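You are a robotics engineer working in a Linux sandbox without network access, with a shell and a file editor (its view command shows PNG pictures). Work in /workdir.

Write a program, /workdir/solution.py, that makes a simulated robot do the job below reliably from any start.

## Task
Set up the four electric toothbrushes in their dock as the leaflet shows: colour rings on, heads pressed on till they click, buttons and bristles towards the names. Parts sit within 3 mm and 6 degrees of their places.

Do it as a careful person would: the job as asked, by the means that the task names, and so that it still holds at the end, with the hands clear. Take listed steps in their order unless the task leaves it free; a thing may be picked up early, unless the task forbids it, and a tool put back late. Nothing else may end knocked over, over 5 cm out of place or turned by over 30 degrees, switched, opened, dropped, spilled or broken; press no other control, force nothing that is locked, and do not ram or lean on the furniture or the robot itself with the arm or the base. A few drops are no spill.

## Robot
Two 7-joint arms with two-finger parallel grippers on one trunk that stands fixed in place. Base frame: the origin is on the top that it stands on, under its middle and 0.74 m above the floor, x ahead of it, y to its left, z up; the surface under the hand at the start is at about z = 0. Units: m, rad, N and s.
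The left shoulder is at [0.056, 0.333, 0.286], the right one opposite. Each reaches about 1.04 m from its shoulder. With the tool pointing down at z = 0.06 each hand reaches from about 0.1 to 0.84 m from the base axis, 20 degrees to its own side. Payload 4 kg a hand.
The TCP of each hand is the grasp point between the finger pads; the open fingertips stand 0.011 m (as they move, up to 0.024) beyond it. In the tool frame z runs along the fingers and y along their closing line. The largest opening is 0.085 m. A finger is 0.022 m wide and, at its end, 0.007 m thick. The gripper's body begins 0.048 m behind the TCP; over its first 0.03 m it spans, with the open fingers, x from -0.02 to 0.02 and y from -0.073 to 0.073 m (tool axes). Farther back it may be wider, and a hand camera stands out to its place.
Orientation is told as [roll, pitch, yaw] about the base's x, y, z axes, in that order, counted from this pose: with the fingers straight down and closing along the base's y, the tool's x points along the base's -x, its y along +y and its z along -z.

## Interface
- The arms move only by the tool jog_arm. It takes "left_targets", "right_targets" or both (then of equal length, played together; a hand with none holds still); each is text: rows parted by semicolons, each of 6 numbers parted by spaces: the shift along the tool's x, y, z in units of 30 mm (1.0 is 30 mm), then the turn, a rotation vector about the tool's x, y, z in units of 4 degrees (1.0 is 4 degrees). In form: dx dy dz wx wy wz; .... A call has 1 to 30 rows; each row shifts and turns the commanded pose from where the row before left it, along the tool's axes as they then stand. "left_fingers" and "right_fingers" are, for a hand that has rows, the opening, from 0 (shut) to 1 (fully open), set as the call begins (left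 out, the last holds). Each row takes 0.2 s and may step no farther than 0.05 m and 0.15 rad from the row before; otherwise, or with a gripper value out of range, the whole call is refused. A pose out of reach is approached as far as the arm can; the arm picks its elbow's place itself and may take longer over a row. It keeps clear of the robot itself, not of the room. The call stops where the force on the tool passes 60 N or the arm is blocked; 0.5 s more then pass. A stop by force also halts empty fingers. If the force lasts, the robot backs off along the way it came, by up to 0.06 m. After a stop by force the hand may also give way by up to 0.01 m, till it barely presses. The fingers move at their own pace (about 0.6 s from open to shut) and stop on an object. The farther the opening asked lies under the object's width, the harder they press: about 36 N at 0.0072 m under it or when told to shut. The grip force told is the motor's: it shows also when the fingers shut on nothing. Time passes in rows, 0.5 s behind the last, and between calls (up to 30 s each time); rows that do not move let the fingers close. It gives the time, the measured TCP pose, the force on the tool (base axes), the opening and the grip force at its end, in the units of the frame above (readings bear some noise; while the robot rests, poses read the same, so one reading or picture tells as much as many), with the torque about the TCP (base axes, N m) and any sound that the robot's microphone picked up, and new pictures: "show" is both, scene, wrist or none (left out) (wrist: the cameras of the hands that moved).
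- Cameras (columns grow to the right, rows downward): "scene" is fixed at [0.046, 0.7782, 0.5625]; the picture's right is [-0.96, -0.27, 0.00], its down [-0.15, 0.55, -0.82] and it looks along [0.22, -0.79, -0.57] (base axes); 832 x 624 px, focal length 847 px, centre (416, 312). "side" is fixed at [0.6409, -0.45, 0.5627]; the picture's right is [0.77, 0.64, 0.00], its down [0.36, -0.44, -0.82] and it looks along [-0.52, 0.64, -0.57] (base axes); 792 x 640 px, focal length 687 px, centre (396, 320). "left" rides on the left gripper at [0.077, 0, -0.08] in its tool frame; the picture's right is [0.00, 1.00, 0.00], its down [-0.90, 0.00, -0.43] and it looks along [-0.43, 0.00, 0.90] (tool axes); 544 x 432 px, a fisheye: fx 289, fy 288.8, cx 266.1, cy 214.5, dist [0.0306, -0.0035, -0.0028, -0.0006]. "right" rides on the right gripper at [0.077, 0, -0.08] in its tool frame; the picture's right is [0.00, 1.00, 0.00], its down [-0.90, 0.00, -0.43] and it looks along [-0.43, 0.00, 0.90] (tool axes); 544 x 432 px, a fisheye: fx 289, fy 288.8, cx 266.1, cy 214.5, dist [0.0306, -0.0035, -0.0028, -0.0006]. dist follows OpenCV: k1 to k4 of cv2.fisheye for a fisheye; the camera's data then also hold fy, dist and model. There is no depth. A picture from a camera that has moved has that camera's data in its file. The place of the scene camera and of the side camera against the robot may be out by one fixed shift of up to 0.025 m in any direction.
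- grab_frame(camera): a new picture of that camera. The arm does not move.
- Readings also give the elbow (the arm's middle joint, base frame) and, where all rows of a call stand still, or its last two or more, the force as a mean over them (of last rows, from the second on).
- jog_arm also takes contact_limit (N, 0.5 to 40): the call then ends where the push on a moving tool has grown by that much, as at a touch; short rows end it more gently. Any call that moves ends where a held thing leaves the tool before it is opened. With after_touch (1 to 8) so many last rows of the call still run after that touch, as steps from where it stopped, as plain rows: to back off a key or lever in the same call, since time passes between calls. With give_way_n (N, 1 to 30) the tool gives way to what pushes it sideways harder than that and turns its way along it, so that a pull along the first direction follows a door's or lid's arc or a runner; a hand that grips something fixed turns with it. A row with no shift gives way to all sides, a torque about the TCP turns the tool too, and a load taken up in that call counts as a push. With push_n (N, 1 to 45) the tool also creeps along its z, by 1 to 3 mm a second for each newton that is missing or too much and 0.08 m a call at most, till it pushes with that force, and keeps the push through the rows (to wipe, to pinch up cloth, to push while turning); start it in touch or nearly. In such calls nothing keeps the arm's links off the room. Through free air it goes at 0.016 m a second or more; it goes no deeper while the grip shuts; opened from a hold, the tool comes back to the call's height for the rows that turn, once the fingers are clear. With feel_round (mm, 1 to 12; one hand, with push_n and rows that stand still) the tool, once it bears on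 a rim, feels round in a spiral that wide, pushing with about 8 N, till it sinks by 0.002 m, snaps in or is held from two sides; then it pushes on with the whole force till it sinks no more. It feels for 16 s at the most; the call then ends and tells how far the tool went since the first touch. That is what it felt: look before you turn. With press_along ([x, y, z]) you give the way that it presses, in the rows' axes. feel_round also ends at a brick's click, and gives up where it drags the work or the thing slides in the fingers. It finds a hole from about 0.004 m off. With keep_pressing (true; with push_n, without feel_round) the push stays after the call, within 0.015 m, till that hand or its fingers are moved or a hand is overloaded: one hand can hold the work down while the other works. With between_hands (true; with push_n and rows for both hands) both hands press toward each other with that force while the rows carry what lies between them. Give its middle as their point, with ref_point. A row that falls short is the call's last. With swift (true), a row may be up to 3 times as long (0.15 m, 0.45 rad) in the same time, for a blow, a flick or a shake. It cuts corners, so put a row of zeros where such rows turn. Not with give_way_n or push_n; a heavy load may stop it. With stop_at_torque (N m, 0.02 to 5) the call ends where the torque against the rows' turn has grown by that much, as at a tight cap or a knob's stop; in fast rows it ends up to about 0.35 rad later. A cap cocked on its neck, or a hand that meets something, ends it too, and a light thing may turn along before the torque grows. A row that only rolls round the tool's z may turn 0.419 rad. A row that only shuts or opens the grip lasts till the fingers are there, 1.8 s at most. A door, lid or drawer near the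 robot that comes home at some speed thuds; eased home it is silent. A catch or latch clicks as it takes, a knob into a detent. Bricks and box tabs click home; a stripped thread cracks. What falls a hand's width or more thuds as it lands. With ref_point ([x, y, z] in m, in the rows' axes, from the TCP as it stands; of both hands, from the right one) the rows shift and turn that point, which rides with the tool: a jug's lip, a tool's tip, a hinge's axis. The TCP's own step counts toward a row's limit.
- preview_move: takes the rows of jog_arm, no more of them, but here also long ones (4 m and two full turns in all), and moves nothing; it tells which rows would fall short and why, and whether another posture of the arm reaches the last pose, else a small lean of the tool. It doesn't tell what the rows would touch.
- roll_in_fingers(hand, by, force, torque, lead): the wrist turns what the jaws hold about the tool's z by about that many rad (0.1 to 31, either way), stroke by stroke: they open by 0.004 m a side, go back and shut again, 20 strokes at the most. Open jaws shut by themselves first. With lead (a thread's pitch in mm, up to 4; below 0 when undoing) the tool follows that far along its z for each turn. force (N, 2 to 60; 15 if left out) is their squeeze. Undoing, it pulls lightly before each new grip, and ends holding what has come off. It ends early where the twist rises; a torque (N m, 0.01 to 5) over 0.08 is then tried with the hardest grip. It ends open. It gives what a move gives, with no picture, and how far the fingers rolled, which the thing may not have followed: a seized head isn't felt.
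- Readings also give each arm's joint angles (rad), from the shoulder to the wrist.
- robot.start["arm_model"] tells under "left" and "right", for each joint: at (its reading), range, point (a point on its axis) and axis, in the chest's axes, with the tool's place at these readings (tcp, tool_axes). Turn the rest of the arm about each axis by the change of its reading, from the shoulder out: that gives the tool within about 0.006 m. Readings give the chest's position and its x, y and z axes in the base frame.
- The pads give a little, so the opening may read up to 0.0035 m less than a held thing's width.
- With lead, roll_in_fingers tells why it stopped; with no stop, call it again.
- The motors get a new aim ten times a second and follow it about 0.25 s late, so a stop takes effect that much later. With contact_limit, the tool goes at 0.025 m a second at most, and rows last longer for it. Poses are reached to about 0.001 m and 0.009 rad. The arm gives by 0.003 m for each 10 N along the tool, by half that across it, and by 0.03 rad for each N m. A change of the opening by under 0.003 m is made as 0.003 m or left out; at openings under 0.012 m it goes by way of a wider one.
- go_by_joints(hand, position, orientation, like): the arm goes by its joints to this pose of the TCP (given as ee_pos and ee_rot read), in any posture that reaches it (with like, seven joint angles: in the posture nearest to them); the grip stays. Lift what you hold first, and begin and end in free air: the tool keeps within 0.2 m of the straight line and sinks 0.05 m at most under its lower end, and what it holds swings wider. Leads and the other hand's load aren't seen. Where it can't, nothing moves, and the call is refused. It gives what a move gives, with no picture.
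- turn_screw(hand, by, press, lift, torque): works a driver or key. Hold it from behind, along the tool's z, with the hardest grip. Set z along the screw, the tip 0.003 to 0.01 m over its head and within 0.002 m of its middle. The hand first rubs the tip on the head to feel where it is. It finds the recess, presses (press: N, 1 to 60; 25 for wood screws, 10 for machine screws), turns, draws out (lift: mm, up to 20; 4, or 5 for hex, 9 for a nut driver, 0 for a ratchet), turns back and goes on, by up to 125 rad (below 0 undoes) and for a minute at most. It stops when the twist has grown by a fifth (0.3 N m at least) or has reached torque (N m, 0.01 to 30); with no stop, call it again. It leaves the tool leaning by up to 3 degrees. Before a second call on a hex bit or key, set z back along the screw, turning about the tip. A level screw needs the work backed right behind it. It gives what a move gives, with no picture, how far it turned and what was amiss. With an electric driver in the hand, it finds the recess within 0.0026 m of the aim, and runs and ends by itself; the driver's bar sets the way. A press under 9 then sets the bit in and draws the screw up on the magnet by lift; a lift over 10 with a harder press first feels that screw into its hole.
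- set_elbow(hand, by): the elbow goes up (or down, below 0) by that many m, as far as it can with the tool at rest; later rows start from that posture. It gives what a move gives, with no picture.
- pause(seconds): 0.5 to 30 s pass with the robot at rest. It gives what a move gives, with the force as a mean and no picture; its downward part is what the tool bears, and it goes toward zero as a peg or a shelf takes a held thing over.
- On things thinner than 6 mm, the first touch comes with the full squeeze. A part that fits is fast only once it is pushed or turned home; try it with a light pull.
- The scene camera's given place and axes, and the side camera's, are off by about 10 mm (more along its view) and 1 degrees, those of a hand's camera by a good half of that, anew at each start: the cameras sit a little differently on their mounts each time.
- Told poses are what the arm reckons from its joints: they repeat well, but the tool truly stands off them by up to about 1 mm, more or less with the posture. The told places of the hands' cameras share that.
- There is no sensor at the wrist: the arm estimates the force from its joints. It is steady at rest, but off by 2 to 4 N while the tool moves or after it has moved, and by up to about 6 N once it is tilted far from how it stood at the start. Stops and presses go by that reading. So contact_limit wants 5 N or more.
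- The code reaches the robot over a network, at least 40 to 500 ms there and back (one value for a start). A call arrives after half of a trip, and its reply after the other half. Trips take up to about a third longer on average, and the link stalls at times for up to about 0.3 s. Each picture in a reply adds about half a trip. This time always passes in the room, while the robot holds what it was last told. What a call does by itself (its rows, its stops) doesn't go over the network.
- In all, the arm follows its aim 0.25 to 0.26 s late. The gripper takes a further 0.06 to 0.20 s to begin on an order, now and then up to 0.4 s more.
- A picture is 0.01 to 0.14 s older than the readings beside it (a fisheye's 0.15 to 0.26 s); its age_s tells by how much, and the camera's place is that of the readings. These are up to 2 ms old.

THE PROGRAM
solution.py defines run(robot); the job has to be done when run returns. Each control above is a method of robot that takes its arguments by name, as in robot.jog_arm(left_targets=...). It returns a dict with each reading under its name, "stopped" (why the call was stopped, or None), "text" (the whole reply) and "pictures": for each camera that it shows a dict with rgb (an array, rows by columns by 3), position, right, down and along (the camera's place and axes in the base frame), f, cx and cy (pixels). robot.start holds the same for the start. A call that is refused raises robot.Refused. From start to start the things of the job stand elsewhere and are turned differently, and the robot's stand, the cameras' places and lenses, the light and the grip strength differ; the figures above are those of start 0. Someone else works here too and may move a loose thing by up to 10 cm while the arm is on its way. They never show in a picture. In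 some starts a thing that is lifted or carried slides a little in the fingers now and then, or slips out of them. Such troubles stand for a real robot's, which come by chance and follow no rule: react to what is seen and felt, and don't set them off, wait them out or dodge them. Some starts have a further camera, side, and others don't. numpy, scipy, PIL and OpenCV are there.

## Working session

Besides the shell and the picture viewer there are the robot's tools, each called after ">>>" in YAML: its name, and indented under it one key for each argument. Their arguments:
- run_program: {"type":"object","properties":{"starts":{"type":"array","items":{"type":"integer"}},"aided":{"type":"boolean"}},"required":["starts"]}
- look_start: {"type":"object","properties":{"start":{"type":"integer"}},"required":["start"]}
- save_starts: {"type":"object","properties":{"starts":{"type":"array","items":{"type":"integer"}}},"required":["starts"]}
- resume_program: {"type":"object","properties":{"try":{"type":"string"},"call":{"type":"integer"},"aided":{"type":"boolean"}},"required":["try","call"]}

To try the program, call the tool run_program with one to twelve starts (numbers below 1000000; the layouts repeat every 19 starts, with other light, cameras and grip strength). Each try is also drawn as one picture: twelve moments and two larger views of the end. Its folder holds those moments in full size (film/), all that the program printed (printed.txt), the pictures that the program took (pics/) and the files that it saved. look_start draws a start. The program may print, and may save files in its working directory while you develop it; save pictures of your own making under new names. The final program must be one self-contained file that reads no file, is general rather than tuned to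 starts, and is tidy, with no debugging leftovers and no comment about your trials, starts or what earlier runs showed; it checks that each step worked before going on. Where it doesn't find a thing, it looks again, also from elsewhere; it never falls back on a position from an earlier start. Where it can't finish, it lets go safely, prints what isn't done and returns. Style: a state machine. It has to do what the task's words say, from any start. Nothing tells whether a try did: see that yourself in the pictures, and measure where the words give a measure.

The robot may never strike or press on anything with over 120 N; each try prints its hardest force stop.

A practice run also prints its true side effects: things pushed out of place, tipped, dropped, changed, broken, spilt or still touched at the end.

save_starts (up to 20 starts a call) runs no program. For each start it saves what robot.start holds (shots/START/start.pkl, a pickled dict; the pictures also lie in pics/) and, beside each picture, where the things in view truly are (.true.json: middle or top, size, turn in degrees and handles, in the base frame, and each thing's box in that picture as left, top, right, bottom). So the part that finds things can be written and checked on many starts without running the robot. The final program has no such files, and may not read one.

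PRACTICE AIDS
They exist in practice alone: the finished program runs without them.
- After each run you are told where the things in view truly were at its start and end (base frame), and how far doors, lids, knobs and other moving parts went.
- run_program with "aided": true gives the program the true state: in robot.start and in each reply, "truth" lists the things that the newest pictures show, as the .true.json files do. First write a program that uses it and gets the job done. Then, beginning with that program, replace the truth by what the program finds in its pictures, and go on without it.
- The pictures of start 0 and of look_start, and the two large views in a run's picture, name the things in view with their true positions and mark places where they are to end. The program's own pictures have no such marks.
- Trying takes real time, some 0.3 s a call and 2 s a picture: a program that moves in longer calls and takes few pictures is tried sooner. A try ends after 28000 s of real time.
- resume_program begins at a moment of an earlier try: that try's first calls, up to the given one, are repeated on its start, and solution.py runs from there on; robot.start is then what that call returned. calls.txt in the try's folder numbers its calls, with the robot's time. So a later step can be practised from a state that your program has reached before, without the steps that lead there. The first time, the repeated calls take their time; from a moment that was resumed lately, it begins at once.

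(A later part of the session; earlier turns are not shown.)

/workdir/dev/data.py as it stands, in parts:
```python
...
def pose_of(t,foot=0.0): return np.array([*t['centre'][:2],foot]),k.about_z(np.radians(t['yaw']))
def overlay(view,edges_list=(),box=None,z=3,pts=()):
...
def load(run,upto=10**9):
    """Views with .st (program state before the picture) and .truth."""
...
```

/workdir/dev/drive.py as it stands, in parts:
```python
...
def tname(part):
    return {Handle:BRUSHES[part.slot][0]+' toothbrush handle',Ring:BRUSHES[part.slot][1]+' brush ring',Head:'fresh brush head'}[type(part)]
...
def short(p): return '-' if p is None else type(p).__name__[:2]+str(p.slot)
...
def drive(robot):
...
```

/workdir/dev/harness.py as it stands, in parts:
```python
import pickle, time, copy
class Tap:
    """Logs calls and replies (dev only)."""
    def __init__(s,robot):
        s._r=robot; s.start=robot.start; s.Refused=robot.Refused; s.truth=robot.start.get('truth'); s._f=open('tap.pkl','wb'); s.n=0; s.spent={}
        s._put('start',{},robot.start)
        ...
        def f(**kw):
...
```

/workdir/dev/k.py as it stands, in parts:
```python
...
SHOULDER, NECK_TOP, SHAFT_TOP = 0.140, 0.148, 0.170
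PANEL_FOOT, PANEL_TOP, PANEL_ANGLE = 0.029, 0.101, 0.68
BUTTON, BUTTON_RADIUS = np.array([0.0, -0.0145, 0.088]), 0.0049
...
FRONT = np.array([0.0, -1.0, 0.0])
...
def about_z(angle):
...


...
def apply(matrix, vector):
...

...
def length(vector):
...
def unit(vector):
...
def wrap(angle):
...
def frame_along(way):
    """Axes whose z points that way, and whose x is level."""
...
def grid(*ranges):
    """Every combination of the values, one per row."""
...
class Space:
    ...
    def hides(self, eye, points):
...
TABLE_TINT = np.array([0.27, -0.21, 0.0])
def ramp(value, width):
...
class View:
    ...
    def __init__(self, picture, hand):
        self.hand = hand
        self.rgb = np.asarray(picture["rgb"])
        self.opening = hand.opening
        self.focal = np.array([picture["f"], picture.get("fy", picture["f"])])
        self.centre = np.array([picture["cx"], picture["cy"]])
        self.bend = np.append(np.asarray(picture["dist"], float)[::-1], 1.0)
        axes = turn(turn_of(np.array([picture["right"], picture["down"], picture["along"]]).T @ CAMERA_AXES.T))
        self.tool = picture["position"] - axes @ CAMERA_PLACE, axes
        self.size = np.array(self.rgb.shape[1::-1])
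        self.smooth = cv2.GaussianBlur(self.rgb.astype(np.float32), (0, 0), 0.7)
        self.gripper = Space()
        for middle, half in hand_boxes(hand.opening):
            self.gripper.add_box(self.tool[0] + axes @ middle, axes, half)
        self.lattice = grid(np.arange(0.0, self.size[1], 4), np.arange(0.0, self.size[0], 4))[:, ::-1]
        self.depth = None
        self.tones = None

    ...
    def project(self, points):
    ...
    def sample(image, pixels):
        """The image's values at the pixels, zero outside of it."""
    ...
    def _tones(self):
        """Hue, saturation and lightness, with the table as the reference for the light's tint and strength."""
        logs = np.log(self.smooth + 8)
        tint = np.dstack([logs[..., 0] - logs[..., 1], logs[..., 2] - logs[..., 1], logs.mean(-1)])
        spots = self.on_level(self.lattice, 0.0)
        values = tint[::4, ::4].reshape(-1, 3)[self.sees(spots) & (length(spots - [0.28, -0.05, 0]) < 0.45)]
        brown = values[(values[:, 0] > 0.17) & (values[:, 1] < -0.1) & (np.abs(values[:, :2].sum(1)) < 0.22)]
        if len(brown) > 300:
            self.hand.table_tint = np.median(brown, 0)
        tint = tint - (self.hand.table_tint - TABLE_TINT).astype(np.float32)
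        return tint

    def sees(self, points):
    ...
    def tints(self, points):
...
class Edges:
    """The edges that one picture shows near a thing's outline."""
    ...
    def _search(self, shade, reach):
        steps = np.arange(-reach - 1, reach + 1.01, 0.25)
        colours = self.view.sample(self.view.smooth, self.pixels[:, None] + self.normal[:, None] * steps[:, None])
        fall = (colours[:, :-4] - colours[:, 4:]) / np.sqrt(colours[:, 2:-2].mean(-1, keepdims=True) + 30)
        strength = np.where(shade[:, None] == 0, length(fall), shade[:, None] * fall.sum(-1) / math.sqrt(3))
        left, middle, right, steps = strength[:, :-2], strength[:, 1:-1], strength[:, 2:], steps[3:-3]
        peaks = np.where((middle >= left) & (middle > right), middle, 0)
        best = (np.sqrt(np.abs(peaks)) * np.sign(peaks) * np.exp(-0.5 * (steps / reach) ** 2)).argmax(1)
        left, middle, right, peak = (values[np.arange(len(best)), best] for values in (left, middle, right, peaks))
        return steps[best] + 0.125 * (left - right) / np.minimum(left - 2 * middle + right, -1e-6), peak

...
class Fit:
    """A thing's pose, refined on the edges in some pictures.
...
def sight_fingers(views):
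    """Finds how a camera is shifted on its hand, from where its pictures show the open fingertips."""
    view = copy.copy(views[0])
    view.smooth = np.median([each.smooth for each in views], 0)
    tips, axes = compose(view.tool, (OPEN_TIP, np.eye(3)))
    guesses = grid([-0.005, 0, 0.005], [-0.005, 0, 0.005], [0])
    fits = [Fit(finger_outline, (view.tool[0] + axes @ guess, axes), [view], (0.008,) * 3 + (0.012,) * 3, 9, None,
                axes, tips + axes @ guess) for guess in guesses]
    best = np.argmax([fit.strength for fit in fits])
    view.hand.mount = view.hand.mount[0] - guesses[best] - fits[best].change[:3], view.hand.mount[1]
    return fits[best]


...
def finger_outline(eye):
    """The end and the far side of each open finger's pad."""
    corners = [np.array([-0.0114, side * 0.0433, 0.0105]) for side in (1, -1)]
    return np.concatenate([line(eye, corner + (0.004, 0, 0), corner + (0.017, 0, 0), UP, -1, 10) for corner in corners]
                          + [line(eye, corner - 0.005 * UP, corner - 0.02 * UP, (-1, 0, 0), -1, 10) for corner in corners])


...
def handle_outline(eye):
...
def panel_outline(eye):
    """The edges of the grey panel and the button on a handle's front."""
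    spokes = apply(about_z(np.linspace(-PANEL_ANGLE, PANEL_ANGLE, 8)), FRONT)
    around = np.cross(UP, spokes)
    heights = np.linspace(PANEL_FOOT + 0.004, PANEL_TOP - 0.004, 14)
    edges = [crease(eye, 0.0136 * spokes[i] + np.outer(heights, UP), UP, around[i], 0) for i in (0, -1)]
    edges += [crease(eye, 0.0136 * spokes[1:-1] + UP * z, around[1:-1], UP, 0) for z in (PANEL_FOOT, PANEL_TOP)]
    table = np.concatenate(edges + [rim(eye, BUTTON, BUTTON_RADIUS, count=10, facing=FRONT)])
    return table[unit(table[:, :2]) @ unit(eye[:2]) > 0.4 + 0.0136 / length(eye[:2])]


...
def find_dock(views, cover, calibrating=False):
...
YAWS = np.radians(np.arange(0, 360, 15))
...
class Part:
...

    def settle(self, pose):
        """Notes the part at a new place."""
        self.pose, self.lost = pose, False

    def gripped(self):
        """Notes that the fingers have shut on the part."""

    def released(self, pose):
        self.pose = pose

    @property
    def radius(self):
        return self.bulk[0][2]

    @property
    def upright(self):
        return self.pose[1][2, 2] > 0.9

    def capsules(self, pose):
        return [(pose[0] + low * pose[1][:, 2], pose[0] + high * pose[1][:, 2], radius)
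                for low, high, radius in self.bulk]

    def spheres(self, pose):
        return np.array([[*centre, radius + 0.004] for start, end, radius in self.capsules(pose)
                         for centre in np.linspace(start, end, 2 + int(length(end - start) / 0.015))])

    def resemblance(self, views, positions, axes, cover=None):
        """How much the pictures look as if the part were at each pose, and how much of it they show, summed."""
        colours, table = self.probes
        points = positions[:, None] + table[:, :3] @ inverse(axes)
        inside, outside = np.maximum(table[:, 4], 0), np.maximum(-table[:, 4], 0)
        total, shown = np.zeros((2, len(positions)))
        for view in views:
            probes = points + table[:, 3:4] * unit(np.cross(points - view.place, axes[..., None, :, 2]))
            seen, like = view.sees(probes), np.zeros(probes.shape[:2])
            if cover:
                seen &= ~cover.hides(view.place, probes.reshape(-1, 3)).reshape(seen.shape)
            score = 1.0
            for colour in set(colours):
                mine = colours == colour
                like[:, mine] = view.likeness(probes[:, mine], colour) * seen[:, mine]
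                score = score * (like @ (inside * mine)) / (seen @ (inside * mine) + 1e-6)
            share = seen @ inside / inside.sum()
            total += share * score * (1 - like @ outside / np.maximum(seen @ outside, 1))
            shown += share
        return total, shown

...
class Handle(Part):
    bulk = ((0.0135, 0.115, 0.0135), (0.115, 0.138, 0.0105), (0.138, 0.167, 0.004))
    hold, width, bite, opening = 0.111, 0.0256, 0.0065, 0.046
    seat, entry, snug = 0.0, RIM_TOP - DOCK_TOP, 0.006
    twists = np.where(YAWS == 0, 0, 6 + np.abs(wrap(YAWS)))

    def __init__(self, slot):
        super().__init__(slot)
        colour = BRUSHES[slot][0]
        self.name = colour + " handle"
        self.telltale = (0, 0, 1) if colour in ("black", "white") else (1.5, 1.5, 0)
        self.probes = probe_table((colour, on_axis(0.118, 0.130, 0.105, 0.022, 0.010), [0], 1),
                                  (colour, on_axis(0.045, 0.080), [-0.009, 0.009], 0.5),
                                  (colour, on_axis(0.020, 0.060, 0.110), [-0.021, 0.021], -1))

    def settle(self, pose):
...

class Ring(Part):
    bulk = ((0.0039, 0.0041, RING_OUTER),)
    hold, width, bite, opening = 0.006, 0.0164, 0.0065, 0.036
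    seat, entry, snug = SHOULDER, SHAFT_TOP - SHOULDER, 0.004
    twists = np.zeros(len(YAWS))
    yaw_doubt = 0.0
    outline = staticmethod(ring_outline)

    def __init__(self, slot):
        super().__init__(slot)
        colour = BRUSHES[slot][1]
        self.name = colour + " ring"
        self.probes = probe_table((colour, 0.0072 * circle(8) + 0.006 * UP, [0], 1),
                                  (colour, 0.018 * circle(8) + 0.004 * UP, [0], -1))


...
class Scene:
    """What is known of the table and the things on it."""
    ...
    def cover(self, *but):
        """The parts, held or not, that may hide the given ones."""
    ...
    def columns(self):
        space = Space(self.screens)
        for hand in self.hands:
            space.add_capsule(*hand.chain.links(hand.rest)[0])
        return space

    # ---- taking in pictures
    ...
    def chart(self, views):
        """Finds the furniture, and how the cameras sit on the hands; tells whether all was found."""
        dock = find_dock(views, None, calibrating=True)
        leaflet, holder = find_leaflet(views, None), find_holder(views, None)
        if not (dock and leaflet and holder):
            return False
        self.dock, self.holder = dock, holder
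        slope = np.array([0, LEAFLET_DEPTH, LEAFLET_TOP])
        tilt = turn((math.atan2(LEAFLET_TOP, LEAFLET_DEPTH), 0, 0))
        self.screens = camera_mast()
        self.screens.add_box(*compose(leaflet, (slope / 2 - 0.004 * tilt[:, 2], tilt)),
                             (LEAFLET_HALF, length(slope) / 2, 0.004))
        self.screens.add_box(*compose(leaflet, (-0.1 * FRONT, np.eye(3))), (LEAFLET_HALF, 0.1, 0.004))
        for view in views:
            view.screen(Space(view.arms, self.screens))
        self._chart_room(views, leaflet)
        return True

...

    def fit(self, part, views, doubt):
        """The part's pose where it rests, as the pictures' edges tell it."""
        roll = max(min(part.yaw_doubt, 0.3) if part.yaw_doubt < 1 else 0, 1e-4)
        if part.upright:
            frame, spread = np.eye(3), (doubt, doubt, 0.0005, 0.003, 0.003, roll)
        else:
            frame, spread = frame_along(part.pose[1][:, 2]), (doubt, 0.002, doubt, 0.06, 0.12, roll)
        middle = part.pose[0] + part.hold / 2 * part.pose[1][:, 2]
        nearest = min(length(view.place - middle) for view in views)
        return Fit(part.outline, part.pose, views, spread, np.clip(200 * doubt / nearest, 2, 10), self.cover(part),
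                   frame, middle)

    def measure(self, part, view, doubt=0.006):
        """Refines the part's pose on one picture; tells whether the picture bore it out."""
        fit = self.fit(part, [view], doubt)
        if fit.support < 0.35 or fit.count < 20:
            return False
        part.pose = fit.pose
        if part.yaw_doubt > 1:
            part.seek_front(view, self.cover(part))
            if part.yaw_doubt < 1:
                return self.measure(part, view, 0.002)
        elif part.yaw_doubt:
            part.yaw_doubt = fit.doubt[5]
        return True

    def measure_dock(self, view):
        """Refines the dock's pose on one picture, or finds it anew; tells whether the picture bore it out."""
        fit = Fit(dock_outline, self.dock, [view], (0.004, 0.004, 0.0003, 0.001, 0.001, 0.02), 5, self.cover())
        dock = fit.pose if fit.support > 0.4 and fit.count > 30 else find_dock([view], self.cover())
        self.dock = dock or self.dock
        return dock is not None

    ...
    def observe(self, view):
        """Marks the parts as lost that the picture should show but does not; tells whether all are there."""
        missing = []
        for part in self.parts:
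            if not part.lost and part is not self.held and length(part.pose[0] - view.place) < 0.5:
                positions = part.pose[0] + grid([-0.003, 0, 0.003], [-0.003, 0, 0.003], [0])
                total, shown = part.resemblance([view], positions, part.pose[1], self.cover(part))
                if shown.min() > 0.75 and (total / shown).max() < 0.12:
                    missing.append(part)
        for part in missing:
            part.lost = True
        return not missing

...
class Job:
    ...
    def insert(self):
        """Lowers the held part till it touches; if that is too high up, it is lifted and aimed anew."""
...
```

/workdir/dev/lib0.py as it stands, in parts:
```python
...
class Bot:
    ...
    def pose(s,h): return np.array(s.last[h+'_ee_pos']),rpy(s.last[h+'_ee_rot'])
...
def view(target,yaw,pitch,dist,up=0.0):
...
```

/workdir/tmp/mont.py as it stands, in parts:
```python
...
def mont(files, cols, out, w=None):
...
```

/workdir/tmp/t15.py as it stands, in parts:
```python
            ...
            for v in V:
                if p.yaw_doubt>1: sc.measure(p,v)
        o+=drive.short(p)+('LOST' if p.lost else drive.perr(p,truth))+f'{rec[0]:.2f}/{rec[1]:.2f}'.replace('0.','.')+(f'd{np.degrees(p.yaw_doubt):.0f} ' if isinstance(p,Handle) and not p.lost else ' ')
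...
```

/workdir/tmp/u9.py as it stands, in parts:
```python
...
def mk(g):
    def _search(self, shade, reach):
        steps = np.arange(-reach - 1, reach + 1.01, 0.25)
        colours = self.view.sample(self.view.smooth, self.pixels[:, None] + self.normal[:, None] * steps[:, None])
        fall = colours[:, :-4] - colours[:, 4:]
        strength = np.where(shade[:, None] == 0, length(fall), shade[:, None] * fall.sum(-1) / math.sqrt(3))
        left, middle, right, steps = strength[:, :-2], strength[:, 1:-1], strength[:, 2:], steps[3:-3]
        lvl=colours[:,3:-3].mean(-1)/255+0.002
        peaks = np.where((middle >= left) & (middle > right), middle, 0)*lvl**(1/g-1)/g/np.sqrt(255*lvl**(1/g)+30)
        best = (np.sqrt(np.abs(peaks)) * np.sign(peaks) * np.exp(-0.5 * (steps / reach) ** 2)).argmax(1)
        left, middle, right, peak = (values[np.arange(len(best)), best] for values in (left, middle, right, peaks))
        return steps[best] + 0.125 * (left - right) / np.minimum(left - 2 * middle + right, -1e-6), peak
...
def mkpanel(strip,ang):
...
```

View /workdir/tmp/a.png

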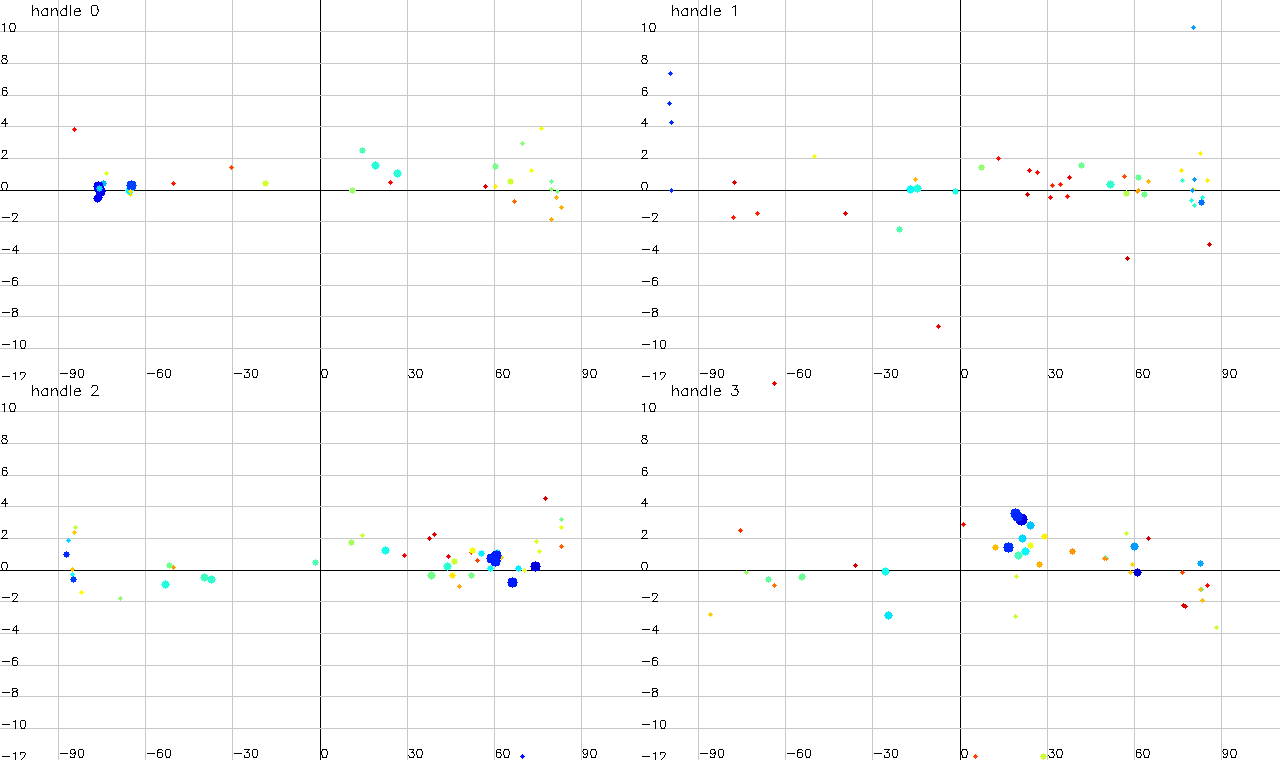

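```bash
cd /workdir; python3 - <<'E'
import sys; sys.path.insert(0,'/workdir/tmp')
from u9 import *
k.Edges._search=mk(2.2); k.panel_outline=mkpanel(0.005,0.663); ims=[]
sel=[c for c in cases if c[5]<0.2 and abs(c[3])<80]
print([(c[1],round(c[3]),round(c[5],2),c[0].n) for c in sel])
pick=[next(c for c in sel if c[1]==3 and abs(c[3]-20)<6), [c for c in sel if c[1]==3 and abs(c[3]-20)<6][-1], next(c for c in sel if c[1]==2 and abs(c[3]-60)<6), next(c for c in sel if c[1]==0)]
for v,s,P,az,el,dist,sp,run in pick:
    v.smooth=cv2.GaussianBlur((255*(v.rgb/np.float32(255))**2.2).astype(np.float32),(0,0),0.7)
    h=Handle(s); h.settle(P); h.yaw_doubt=0.2
    f=Fit(h.outline,P,[v],(0.002,0.002,0.0005,0.003,0.003,0.0001),3,sp,np.eye(3),P[0]+0.055*UP)
    ims.append(overlay(v,f.edges,z=4))
mont(ims,4,'/workdir/tmp/a.png')
E
```

```text
[(2, 74, np.float64(0.14), 44), (3, 59, np.float64(0.17), 93), (0, -76, np.float64(0.15), 36), (3, 61, np.float64(0.13), 36), (0, -76, np.float64(0.15), 40), (0, -77, np.float64(0.15), 42), (0, -76, np.float64(0.15), 44), (0, -65, np.float64(0.18), 57), (2, 60, np.float64(0.16), 78), (2, 59, np.float64(0.16), 82), (2, 61, np.float64(0.16), 84), (2, 60, np.float64(0.16), 86), (2, 66, np.float64(0.16), 194), (3, 21, np.float64(0.14), 194), (2, 70, np.float64(0.16), 200), (3, 19, np.float64(0.17), 202), (3, 17, np.float64(0.17), 206), (3, 20, np.float64(0.17), 210)]
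```

View /workdir/tmp/a.png

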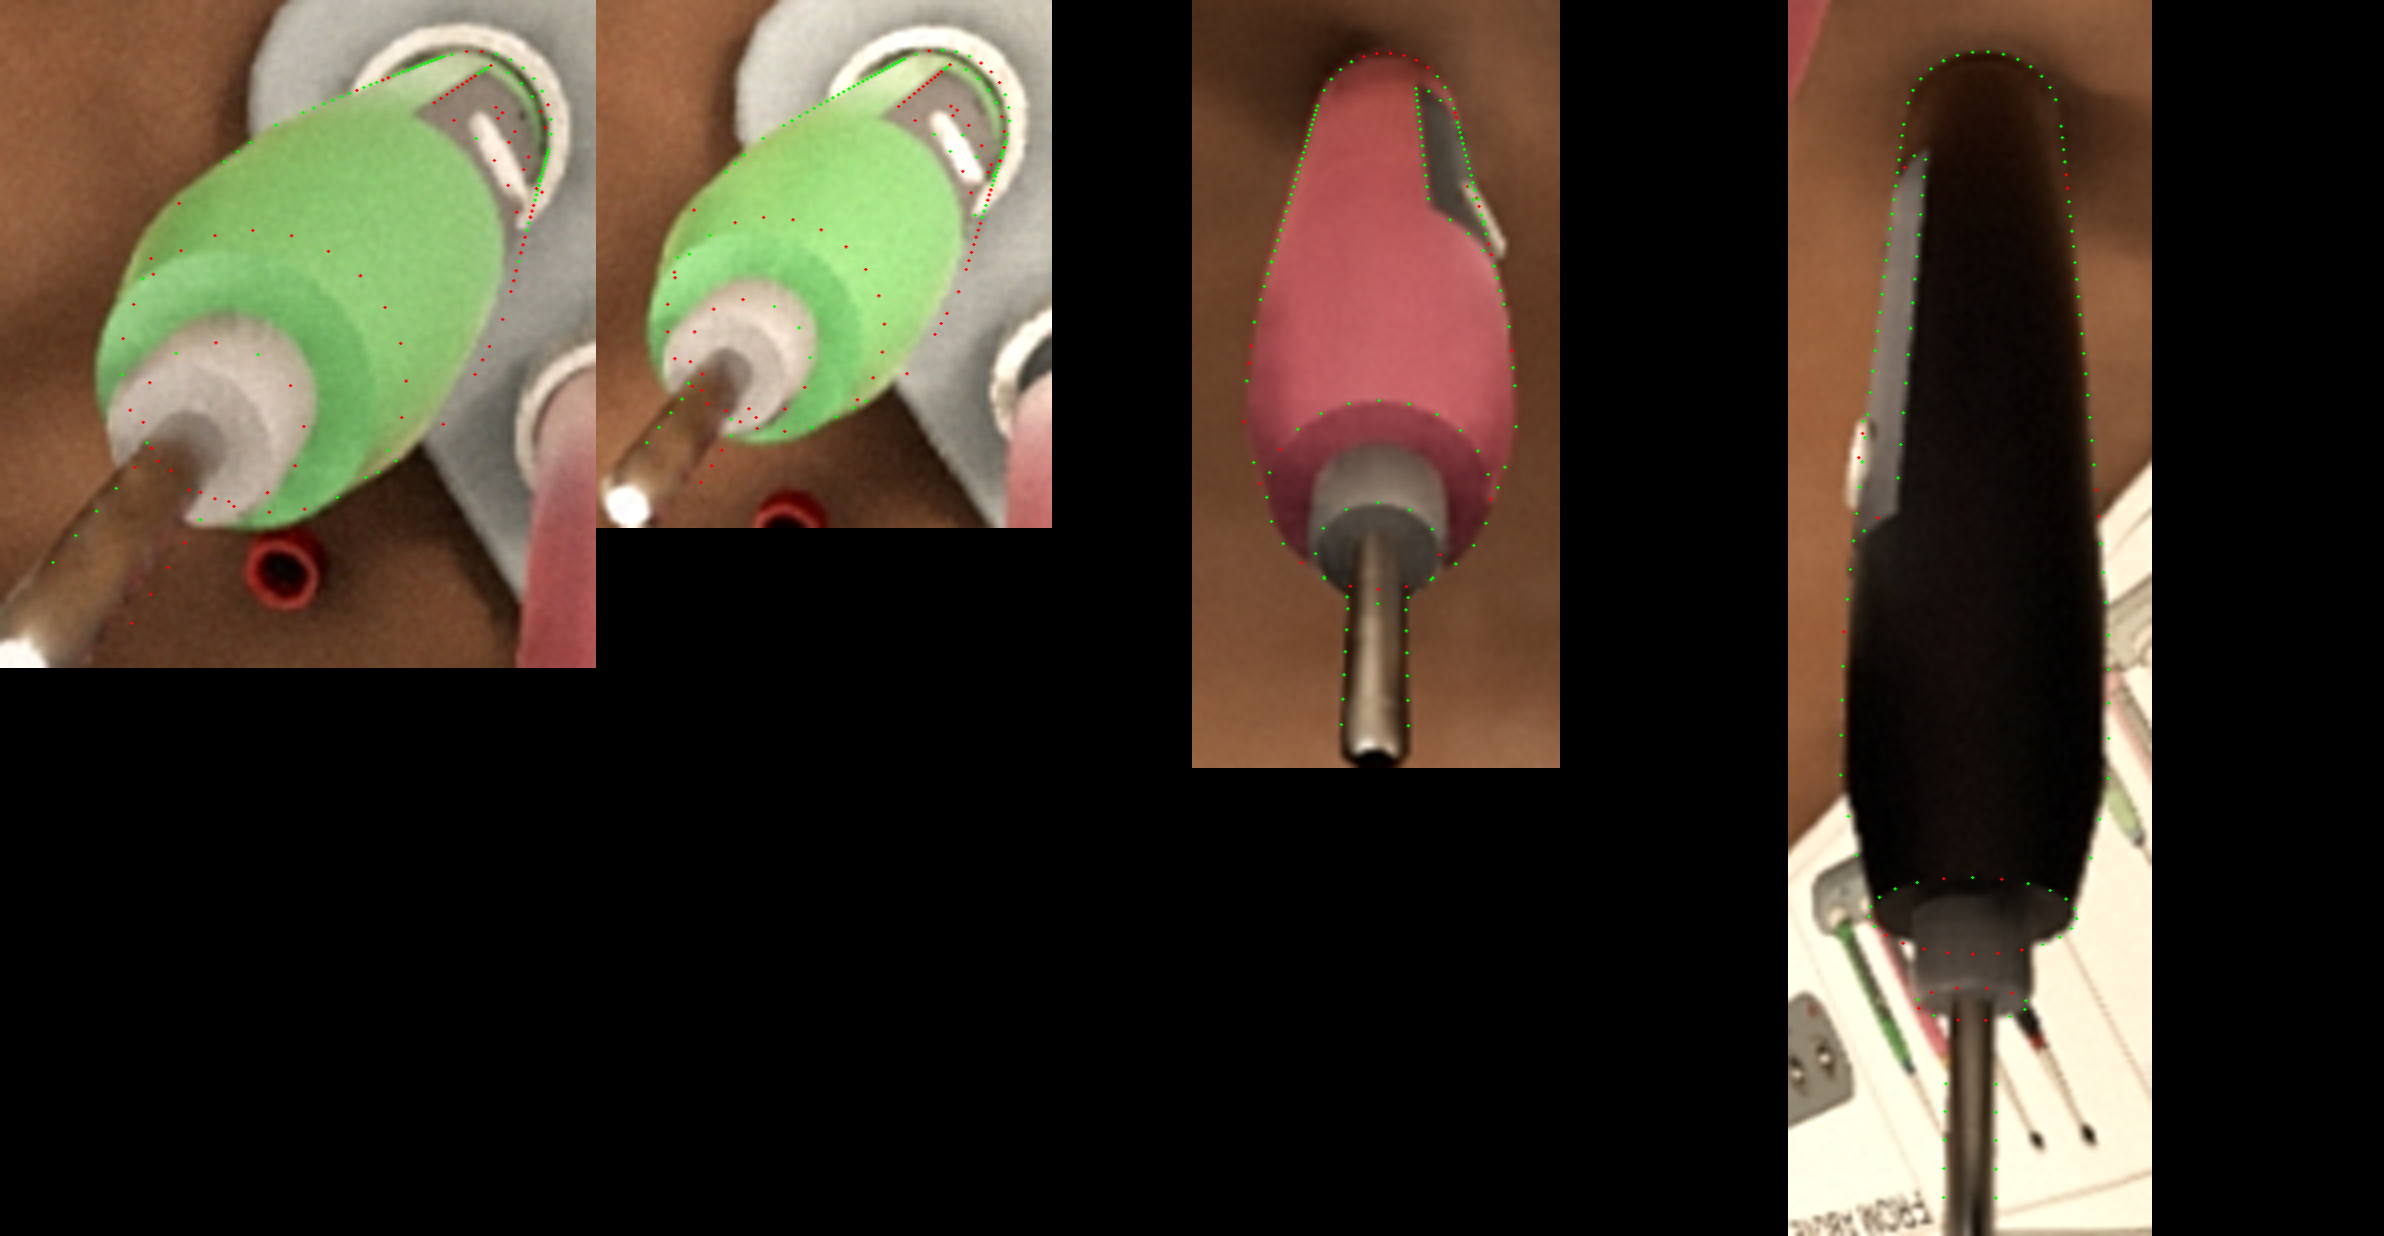

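```bash
cd /workdir; python3 - <<'E'
def edit(p,*pairs):
    s=open(p).read()
    for a,b in zip(pairs[::2],pairs[1::2]):
        assert s.count(a)==1,(p,a,s.count(a)); s=s.replace(a,b)
    open(p,'w').write(s)
def between(p,a,b,new):
    s=open(p).read(); i=s.index(a); j=s.index(b,i) if b else len(s); open(p,'w').write(s[:i]+new+s[j:])
open('tmp/ed.py','w').write('''def edit(p,*pairs):
    p='/workdir/'+p; s=open(p).read()
    for a,b in zip(pairs[::2],pairs[1::2]):
        assert s.count(a)==1,(p,a,s.count(a)); s=s.replace(a,b)
    open(p,'w').write(s)
def between(p,a,b,new):
    p='/workdir/'+p; s=open(p).read(); i=s.index(a); j=s.index(b,i) if b else len(s); open(p,'w').write(s[:i]+new+s[j:])
''')
edit('src/a_head.py','0.029, 0.101, 0.68','0.029, 0.101, 0.663')
edit('src/d_view.py','''        self.smooth = cv2.GaussianBlur(self.rgb.astype(np.float32), (0, 0), 0.7)
''','''        self.light = cv2.GaussianBlur((self.rgb / np.float32(255)) ** 2.2, (0, 0), 0.7)
''','logs = np.log(self.smooth + 8)','logs = np.log(cv2.GaussianBlur(self.rgb.astype(np.float32), (0, 0), 0.7) + 8)',
'''        tint = tint - (self.hand.table_tint - TABLE_TINT).astype(np.float32)
        return tint
''','''        return tint - (self.hand.table_tint - TABLE_TINT).astype(np.float32)
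''')
edit('src/e_fit.py','self.view.sample(self.view.smooth,','self.view.sample(self.view.light,',
'fall = (colours[:, :-4] - colours[:, 4:]) / np.sqrt(colours[:, 2:-2].mean(-1, keepdims=True) + 30)','fall = colours[:, :-4] - colours[:, 4:]',
'peaks = np.where((middle >= left) & (middle > right), middle, 0)','peaks = np.where((middle >= left) & (middle > right), middle, 0) * 7 / (colours[:, 3:-3].mean(-1) + 0.004) ** 0.75',
'view.smooth = np.median([each.smooth for each in views], 0)','view.light = np.median([each.light for each in views], 0)',
'''    return table[unit(table[:, :2]) @ unit(eye[:2]) > 0.4 + 0.0136 / length(eye[:2])]
''','''    facing = (unit(table[:, :2]) * unit(eye[:2] - table[:, :2])).sum(1)
    return table[facing > max(0.3, math.sqrt(0.7 * length(eye - BUTTON)))]
''')
between('src/g_parts.py','    def settle(self, pose):\n        super().settle(pose)\n        self.yaw_doubt = math.inf','class Ring','''    def settle(self, pose):
        super().settle(pose)
        self.yaw_doubt = math.inf
        self.votes = np.zeros(len(YAWS))
        self.looks = 0

    def released(self, pose):
        """Its front is to be checked again where it now stands."""
        self.pose, self.looks = pose, 0
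        self.yaw_doubt += 0.08
        self.votes *= min(1, 4 / max(self.votes.max(), 1))

    def read_front(self, view, position, cover):
        """Takes in what a picture, which shows the handle at that position, tells of the way that it faces."""
        self.votes += self._votes(view, position, cover)
        best = self.votes.argmax()
        if self.votes[best] < 3:
            self.yaw_doubt = math.inf
            return
        if self.votes[best] > self.votes[[-1, 0, 1]].max() + 1 or math.isinf(self.yaw_doubt):
            self._spin(YAWS[best])
            self.votes, self.yaw_doubt = np.roll(self.votes, -best), 0.15
        axes = self.pose[1]
        fit = Fit(lambda eye: np.concatenate([handle_outline(eye), panel_outline(eye)]), (position, axes), [view],
                  (0.001, 0.001, 0.001, 0.003, 0.003, 0.15), 1 / length(view.place - position), cover, axes)
        panel = Fit(panel_outline, fit.pose, [view], (1e-5,) * 6, 1.5, cover)
        if panel.count >= 8 and panel.support > 0.55:
            spin, doubt = fit.change[5], math.hypot(fit.doubt[5], 0.01)
            share = self.yaw_doubt ** 2 / (self.yaw_doubt ** 2 + doubt ** 2)
            self._spin(share * spin)
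            self.yaw_doubt = max(doubt * math.sqrt(share), abs(spin) * min(share, 1 - share), 0.015)

    def _spin(self, angle):
        self.pose = self.pose[0], self.pose[1] @ about_z(angle)

    def _votes(self, view, position, cover):
        """For each turn of the handle, how much the picture speaks for a panel there."""
        spokes = apply(self.pose[1] @ about_z(np.radians(np.arange(0, 360, 5))), FRONT)
        points = position + 0.0135 * spokes[:, None] + np.outer([0.068, 0.076, 0.106, 0.110], self.pose[1][:, 2])
        sight = view.place - points[:, 1]
        head_on = (unit(sight) * spokes).sum(1)
        hidden = cover.hides(view.place, points.reshape(-1, 3)).reshape(points.shape[:2]) | ~view.sees(points)
        weight = ~hidden.any(1) * (head_on > 0.45 * head_on.max()) * np.clip(0.5 * head_on / length(sight), 0, 1) ** 2
        inside, above = (view.tints(points[:, pair]).mean(1) for pair in ([0, 1], [2, 3]))
        contrast = length((inside - above) * self.telltale)
        return ndimage.convolve1d(weight * (2 * ramp(contrast - 0.35, 0.2) - 1), np.ones(15), mode="wrap")[::3]


''')
edit('src/g_parts.py','''    twists = np.where(YAWS == 0, 0, 6 + np.abs(wrap(YAWS)))
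''','''    twists = np.where(YAWS == 0, 0, 6 + np.abs(wrap(YAWS)))
    outline = staticmethod(handle_outline)
''','''    def resemblance(self, views, positions, axes, cover=None):
        """How much the pictures look as if the part were at each pose, and how much of it they show, summed."""
''','''    def resemblance(self, views, positions, axes, cover=None, alone=True):
        """How much the pictures look as if the part were at each pose, and how much of it they show, summed.

        With alone, its colour beside the pose counts against it.
        """
''','np.maximum(-table[:, 4], 0)','np.maximum(-table[:, 4], 0) * alone')
between('src/h_scene.py','    def fit(self, part','    def measure_dock','''    def fit(self, part, views, doubt):
        """The part's pose where it rests, as the pictures' edges tell it."""
        roll = 1e-4 if isinstance(part, Handle) else max(part.yaw_doubt, 1e-4)
        if part.upright:
            frame, spread = np.eye(3), (doubt, doubt, 0.0005, 0.003, 0.003, roll)
        else:
            frame, spread = frame_along(part.pose[1][:, 2]), (doubt, 0.002, doubt, 0.06, 0.12, roll)
        middle = part.pose[0] + part.hold / 2 * part.pose[1][:, 2]
        nearest = min(length(view.place - middle) for view in views)
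        return Fit(part.outline, part.pose, views, spread, np.clip(250 * doubt / nearest, 2, 10), self.cover(part),
                   frame, middle)

    def measure(self, part, view, doubt=0.006, stays=False):
        """Refines the part's pose, or with stays only its turn, on a picture; tells whether that bore it out."""
        fit = self.fit(part, [view], doubt)
        if fit.support < 0.35 or fit.count < 20:
            return False
        if not stays:
            part.pose = fit.pose
        if isinstance(part, Handle):
            part.read_front(view, fit.pose[0], self.cover(part))
        elif part.yaw_doubt:
            part.yaw_doubt = fit.doubt[5]
        return True

''')
edit('src/h_scene.py','''        dock = find_dock(views, None, calibrating=True)
''','''        for hand in self.hands:
            sight_fingers([view for view in views if view.hand is hand])
        dock = find_dock(views, None, calibrating=True)
''','part.pose[1], self.cover(part))\n                if shown','part.pose[1], self.cover(part), alone=False)\n                if shown')
edit('src/e_fit.py','''view.hand.mount[1]
    return fits[best]
''','''view.hand.mount[1]
''')
E
cat src/*.py > dev/k.py; python3 tmp/u5.py | tail -3
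```

```text
[-1.36  0.66  0.38] [1.19 0.93 1.69]
012_start9 right [array([-2.  ,  0.04,  1.92]), array([-0.59,  0.46,  0.41])] {'left': array([ 1.17,  1.38, -0.48]), 'right': array([0.3 , 4.29, 0.36])}
012_start2 right [array([-1.46,  0.37,  1.46]), array([ 0.13,  0.01, -0.76])] {'left': array([-0.04, -0.02,  0.62]), 'right': array([0.97, 2.55, 2.12])}
```

```bash
cd /workdir; sed -i 's/side \* 0.0433, 0.0105/side * 0.043, 0.0105/' src/e_fit.py; cat src/*.py > dev/k.py; export OPENBLAS_NUM_THREADS=1
sed -i 's/if p.yaw_doubt>1: sc.measure(p,v)/sc.measure(p,v,0.003,True)/' tmp/t15.py
python3 tmp/t15.py 0 > tmp/o1.txt & python3 tmp/t15.py 1 > tmp/o2.txt; wait; cat tmp/o1.txt tmp/o2.txt | sed 's/°//g'
```

```text
0 True n5080 Ha0(-1,-1,-0,11).38/.10d9 Ha1(-1,-1,0,123).58/.11dinf Ha2(-1,0,1,-0).55/.09d1 Ha3(-1,-0,0,-0).58/.14d2 Ri0(2,-0,0).44/.28 Ri1(-0,1,-0).58/.00 Ri2(-1,-1,1).57/.24 Ri3(-1,0,-0).59/.06 He0(-0,-0,1,-1).59/.59 He1(-1,1,1,-1).59/.58 He2(-1,-1,1,-0).59/.53 He3(-0,1,1,-1).53/.00  9 16s
2 True n4819 Ha0(1,0,-1,2).31/.05d1 Ha1(1,-0,0,83).63/.14dinf Ha2(1,0,-0,3).56/.12d2 Ha3(1,0,-0,73).60/.13dinf Ri0(1,3,-0).50/.18 Ri1(2,2,-0).53/.00 Ri2(1,2,-0).48/.07 Ri3(2,1,-0).44/.06 He0(2,-1,1,4).41/.40 He1(3,-1,0,-1).40/.37 He2(3,-1,1,-0).37/.37 He3(3,-2,0,0).37/.00  9 16s
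4 True n5915 Ha0(0,0,-0,92).41/.17dinf Ha1(0,-0,1,96).64/.13dinf Ha2(-0,-0,0,74).66/.11dinf Ha3(-0,-1,0,84).71/.22dinf Ri0(2,2,0).52/.17 Ri1(1,0,-0).59/.03 Ri2(2,-0,-0).43/.11 Ri3(1,-0,-0).61/.12 He0(1,0,1,5).57/.51 He1(1,-0,1,3).53/.49 He2(2,-1,0,2).51/.49 He3(1,-1,1,-1).49/.00  9 17s
6 True n7678 Ha0(-1,-1,-0,48).36/.06dinf Ha1(-0,-1,0,81).62/.11dinf Ha2(-1,-1,0,-18).58/.10dinf Ha3(-1,-1,-0,25).65/.11dinf Ri0(-0,-0,-0).30/.03 Ri1(-1,1,-0).55/.00 Ri2(-1,2,-0).52/.10 Ri3(-1,1,-0).55/.05 He0(1,-1,1,-6).41/.35 He1(1,-1,1,-5).35/.33 He2(-0,-1,1,-8).34/.32 He3(1,-0,1,0).32/.00  9 18s
8 True n5235 Ha0(-1,-0,-0,4).45/.04dinf Ha1(-0,-1,0,98).60/.11dinf Ha2(-1,-1,0,44).68/.15dinf Ha3(-1,-1,-0,77).67/.09dinf Ri0(-2,-1,0).56/.14 Ri1(-2,-1,0).51/.00 Ri2(1,-4,0).52/.10 Ri3(-2,1,-0).42/.03 He0(-1,-1,1,6).45/.42 He1(0,-0,1,7).43/.39 He2(-0,-0,1,5).39/.39 He3(-1,-0,1,2).39/.00  9 16s
10 True n6157 Ha0(1,3,-0,-2).34/.15d2 Ha1(2,1,0,83).56/.25dinf Ha2(1,1,0,69).53/.15dinf Ha3(1,1,0,112).43/.12dinf Ri0(2,2,-0).48/.26 Ri1(2,-0,-0).58/.00 Ri2(0,2,0).49/.13 Ri3(2,1,0).44/.06 He0(1,2,1,-8).44/.44 He1(2,2,1,-0).44/.39 He2(2,2,1,-1).39/.34 He3(2,1,1,7).34/.00  9 16s
12 True n5134 Ha0(-0,1,-0,38).38/.06d2 Ha1(1,-1,-0,92).61/.09dinf Ha2(1,-1,0,-7).64/.08dinf Ha3(-0,-0,-1,27).59/.08dinf Ri0(1,3,-0).48/.09 Ri1(1,-0,-0).51/.00 Ri2(1,-1,-0).58/.09 Ri3(1,-0,-1).39/.06 He0(1,-1,0,3).32/.31 He1(2,-1,0,1).31/.30 He2(2,-1,0,2).30/.30 He3(2,-1,0,8).30/.00  9 15s
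14 True n7620 Ha0(0,-1,-0,-2).19/.04dinf Ha1(-0,-1,0,35).57/.14dinf Ha2(0,-1,0,3).31/.10dinf Ha3(0,-2,-0,67).55/.10dinf Ri0(-0,1,-0).48/.04 Ri1(-1,-0,-0).36/.00 Ri2(1,-4,0).53/.11 Ri3(-0,-1,-0).40/.07 He0(-1,-1,1,-3).51/.45 He1(-1,-2,1,-2).47/.42 He2(-0,-2,1,1).42/.42 He3(-1,-3,1,-1).44/.00  8 15s
1 True n5586 Ha0(0,1,-0,93).45/.12dinf Ha1(-0,1,1,104).64/.12dinf Ha2(-1,1,1,1).62/.15d1 Ha3(0,1,0,72).54/.17dinf Ri0(1,2,-0).51/.19 Ri1(-0,2,-0).55/.00 Ri2(-2,-1,0).58/.18 Ri3(-0,1,-0).56/.00 He0(-1,2,0,-2).60/.56 He1(-1,1,0,-0).56/.56 He2(-1,1,0,1).56/.56 He3(-0,1,1,-2).55/.00  9 16s
3 True n6063 Ha0(-1,0,-0,93).35/.10dinf Ha1(1,-1,1,126).59/.12dinf Ha2(0,-1,0,1).49/.09d1 Ha3(1,0,0,82).54/.17dinf Ri0(-3,-1,-0).52/.18 Ri1(0,-1,0).50/.09 Ri2(-0,-2,0).57/.11 Ri3(-0,0,-0).43/.08 He0(-0,-1,0,1).59/.58 He1(0,-1,0,4).61/.52 He2(0,-1,0,5).54/.50 He3(-1,-2,-0,5).52/.00  9 16s
5 True n7261 Ha0(0,0,-0,44).29/.08dinf Ha1(1,0,0,118).59/.17dinf Ha2(1,0,1,74).53/.16dinf Ha3(1,0,0,120).56/.29dinf Ri0(1,0,0).57/.23 Ri1(1,0,-0).48/.03 Ri2(0,-0,-0).54/.11 Ri3(2,1,0).30/.04 He0(-0,1,1,-5).53/.51 He1(0,1,1,3).51/.44 He2(-0,0,0,7).44/.44 He3(0,0,1,-3).46/.00  9 17s
7 True n8675 Ha0(0,-1,-0,23).23/.07d2 Ha1(-0,-1,0,130).65/.15dinf Ha2(-0,-1,-0,74).39/.10dinf Ha3(-1,-0,-0,111).61/.20dinf Ri0(0,-2,-0).48/.23 Ri1(-2,-1,-0).49/.00 Ri2(-1,-1,0).58/.09 Ri3(-1,-1,-0).46/.05 He0(-1,-2,-0,2).57/.56 He1(-1,-2,0,4).55/.53 He2(-1,-1,0,1).53/.53 He3(-1,-0,0,-10).55/.00  9 17s
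9 True n5376 Ha0(0,-1,0,86).33/.07dinf Ha1(0,-0,0,119).53/.14dinf Ha2(0,-1,1,26).57/.08dinf Ha3(-0,-1,0,106).49/.10dinf Ri0(1,-0,-0).51/.16 Ri1(-2,-1,-0).53/.00 Ri2(1,-2,0).50/.09 Ri3(-0,2,-0).37/.06 He0(0,-1,0,1).48/.45 He1(1,-1,1,1).49/.45 He2(1,-1,1,5).46/.45 He3(0,-1,1,4).45/.00  9 15s
11 True n6655 Ha0(-1,-1,-0,106).48/.09dinf Ha1(-1,-0,1,136).64/.13dinf Ha2(-1,-1,0,65).61/.11dinf Ha3(-1,-0,0,108).52/.14dinf Ri0(0,-0,0).49/.21 Ri1(-0,-0,0).54/.04 Ri2(-0,-3,0).55/.10 Ri3(-1,-0,0).51/.00 He0(-1,-1,1,1).60/.57 He1(-1,-1,1,-1).58/.58 He2(-0,-1,0,-2).59/.55 He3(-1,-1,1,-2).55/.00  9 16s
13 True n5440 Ha0(-0,0,0,100).45/.08dinf Ha1(-0,-0,0,111).67/.09dinf Ha2(-0,-0,0,46).54/.10dinf Ha3(-1,-0,0,125).50/.10dinf Ri0(0,0,-1).54/.16 Ri1(-1,-0,-0).64/.04 Ri2(-1,-0,0).59/.07 Ri3(-1,-0,-0).50/.15 He0(-1,-0,1,-8).60/.57 He1(-0,-0,1,-4).57/.55 He2(-1,0,1,-1).55/.55 He3(-0,1,1,-8).55/.00  9 16s
```

```bash
cd /workdir; python3 - <<'E'
import sys; sys.path.insert(0,'tmp')
from ed import *
edit('src/g_parts.py','''        best = self.votes.argmax()
        if self.votes[best] < 3:
            self.yaw_doubt = math.inf
            return
''','''        best, distance = self.votes.argmax(), length(view.place - position - BUTTON[2] * self.pose[1][:, 2])
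        if self.votes[best] < 3:
            self.yaw_doubt = math.inf
        if self.votes[best] < 3 or distance > 0.37:
            return
''','1 / length(view.place - position), cover','1 / distance, cover')
E
cat src/*.py > dev/k.py
cat > tmp/u10.py <<'E'
from old import *
import drive
np.set_printoptions(precision=2,suppress=True,linewidth=200)
def true_scene(H,v,last):
    sc=Scene(list(H.values())); heads=[t for t in v.truth if 'head' in t['name']]
    for p in sc.parts:
        t=(heads[p.slot:p.slot+1] if isinstance(p,Head) else [t for t in v.truth if t['name']==drive.tname(p)])
        if t and t[0]['tilt']<2:
            t=t[0]; P=pose_of(t,t['foot_top_z'][0])
            if isinstance(p,Head): P=P[0]-0.002*P[1]@FRONT,P[1]
            p.settle(P)
    return sc
if __name__=='__main__':
  R=[]; rng=np.random.default_rng(0); ims=[]
  for run in sys.argv[1:]:
    H,V=load(run)
    for v in V:
        sc=true_scene(H,v,None)
        for i,p in enumerate(sc.parts):
            if p.lost or length(p.pose[0]-v.place)>0.5 or i==v.st['held']: continue
            g=grid([-0.003,0,0.003],[-0.003,0,0.003],[0]); a=rng.uniform(0,6.3); sh=rng.uniform(0.03,0.1)*np.array([np.cos(a),np.sin(a),0])
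            r=[]
            for d in (0,sh):
                t,s=p.resemblance([v],p.pose[0]+g+d,p.pose[1],sc.cover(p),alone=False); r.append((t/(s+1e-9)).max() if s.min()>0.75 else np.nan)
            R.append((i,*r))
            if r[0]<0.25 and len(ims)<12:
                print(run,v.n,drive.short(p),r[0]); ims.append(cv2.resize(overlay(v,pts=[v.project(p.pose[0]+p.probes[1][:,:3]@p.pose[1].T)],z=3),(250,250)))
        v.tones=None
  R=np.array(R)
  for i in range(12):
    a=R[R[:,0]==i]; print(i,len(a),'true',np.nanpercentile(a[:,1],[0,5,50]),'moved',np.nanpercentile(a[:,2],[50,75,90]))
  if ims: mont(ims,6,'/workdir/tmp/a.png')
E
python3 tmp/u10.py 012_start9 012_start2
```

```text
012_start2 145 Ha0 0.24467592466119603
012_start2 220 Ri3 0.24999996850000394
012_start2 223 Ri3 0.09773327668897933
0 101 true [0.24 0.47 0.57] moved [0.   0.01 0.11]
1 98 true [0.57 0.84 1.  ] moved [0.29 0.68 0.97]
2 94 true [0.41 0.67 1.  ] moved [0.   0.   0.15]
3 101 true [0.64 0.72 1.  ] moved [0.   0.   0.41]
4 92 true [0.87 0.99 1.  ] moved [0. 0. 0.]
5 109 true [0.6  0.86 1.  ] moved [0. 0. 0.]
6 74 true [0.58 0.67 0.95] moved [0. 0. 0.]
7 62 true [0.1  0.28 1.  ] moved [0. 0. 0.]
8 85 true [0.62 0.69 1.  ] moved [0. 0. 0.]
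9 76 true [0.73 0.8  1.  ] moved [0. 0. 0.]
10 69 true [0.78 0.78 1.  ] moved [0. 0. 0.]
11 65 true [0.76 0.79 1.  ] moved [0. 0. 0.]
```

View /workdir/tmp/a.png

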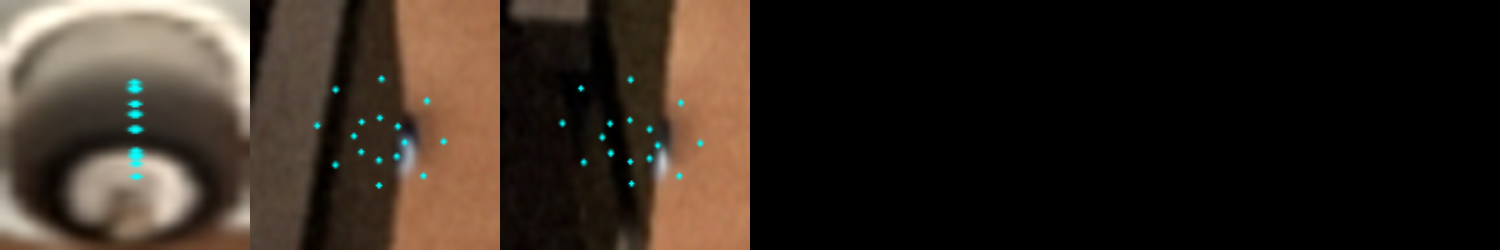

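```bash
cd /workdir; cat > tmp/u11.py <<'E'
from old import *
H,V=load('012_start2'); ims=[]
for n in (220,223,6,36):
    v=next(v for v in V if v.n==n); print(v.opening)
    px=grid(np.arange(432.),np.arange(544.))[:,::-1]; m=(v.sample(v.depth,px/4)>0.3).reshape(432,544).astype(np.uint8)
    im=(255*(v.rgb[:,:,::-1]/255.)**0.6).astype(np.uint8).copy(); im[cv2.morphologyEx(m,cv2.MORPH_GRADIENT,np.ones((2,2)))>0]=(0,255,0); ims.append(im[150:])
mont(ims,2,'/workdir/tmp/a.png',750)
E
python3 tmp/u11.py
```

```text
0.0465
0.0465
0.0852
0.0465
```

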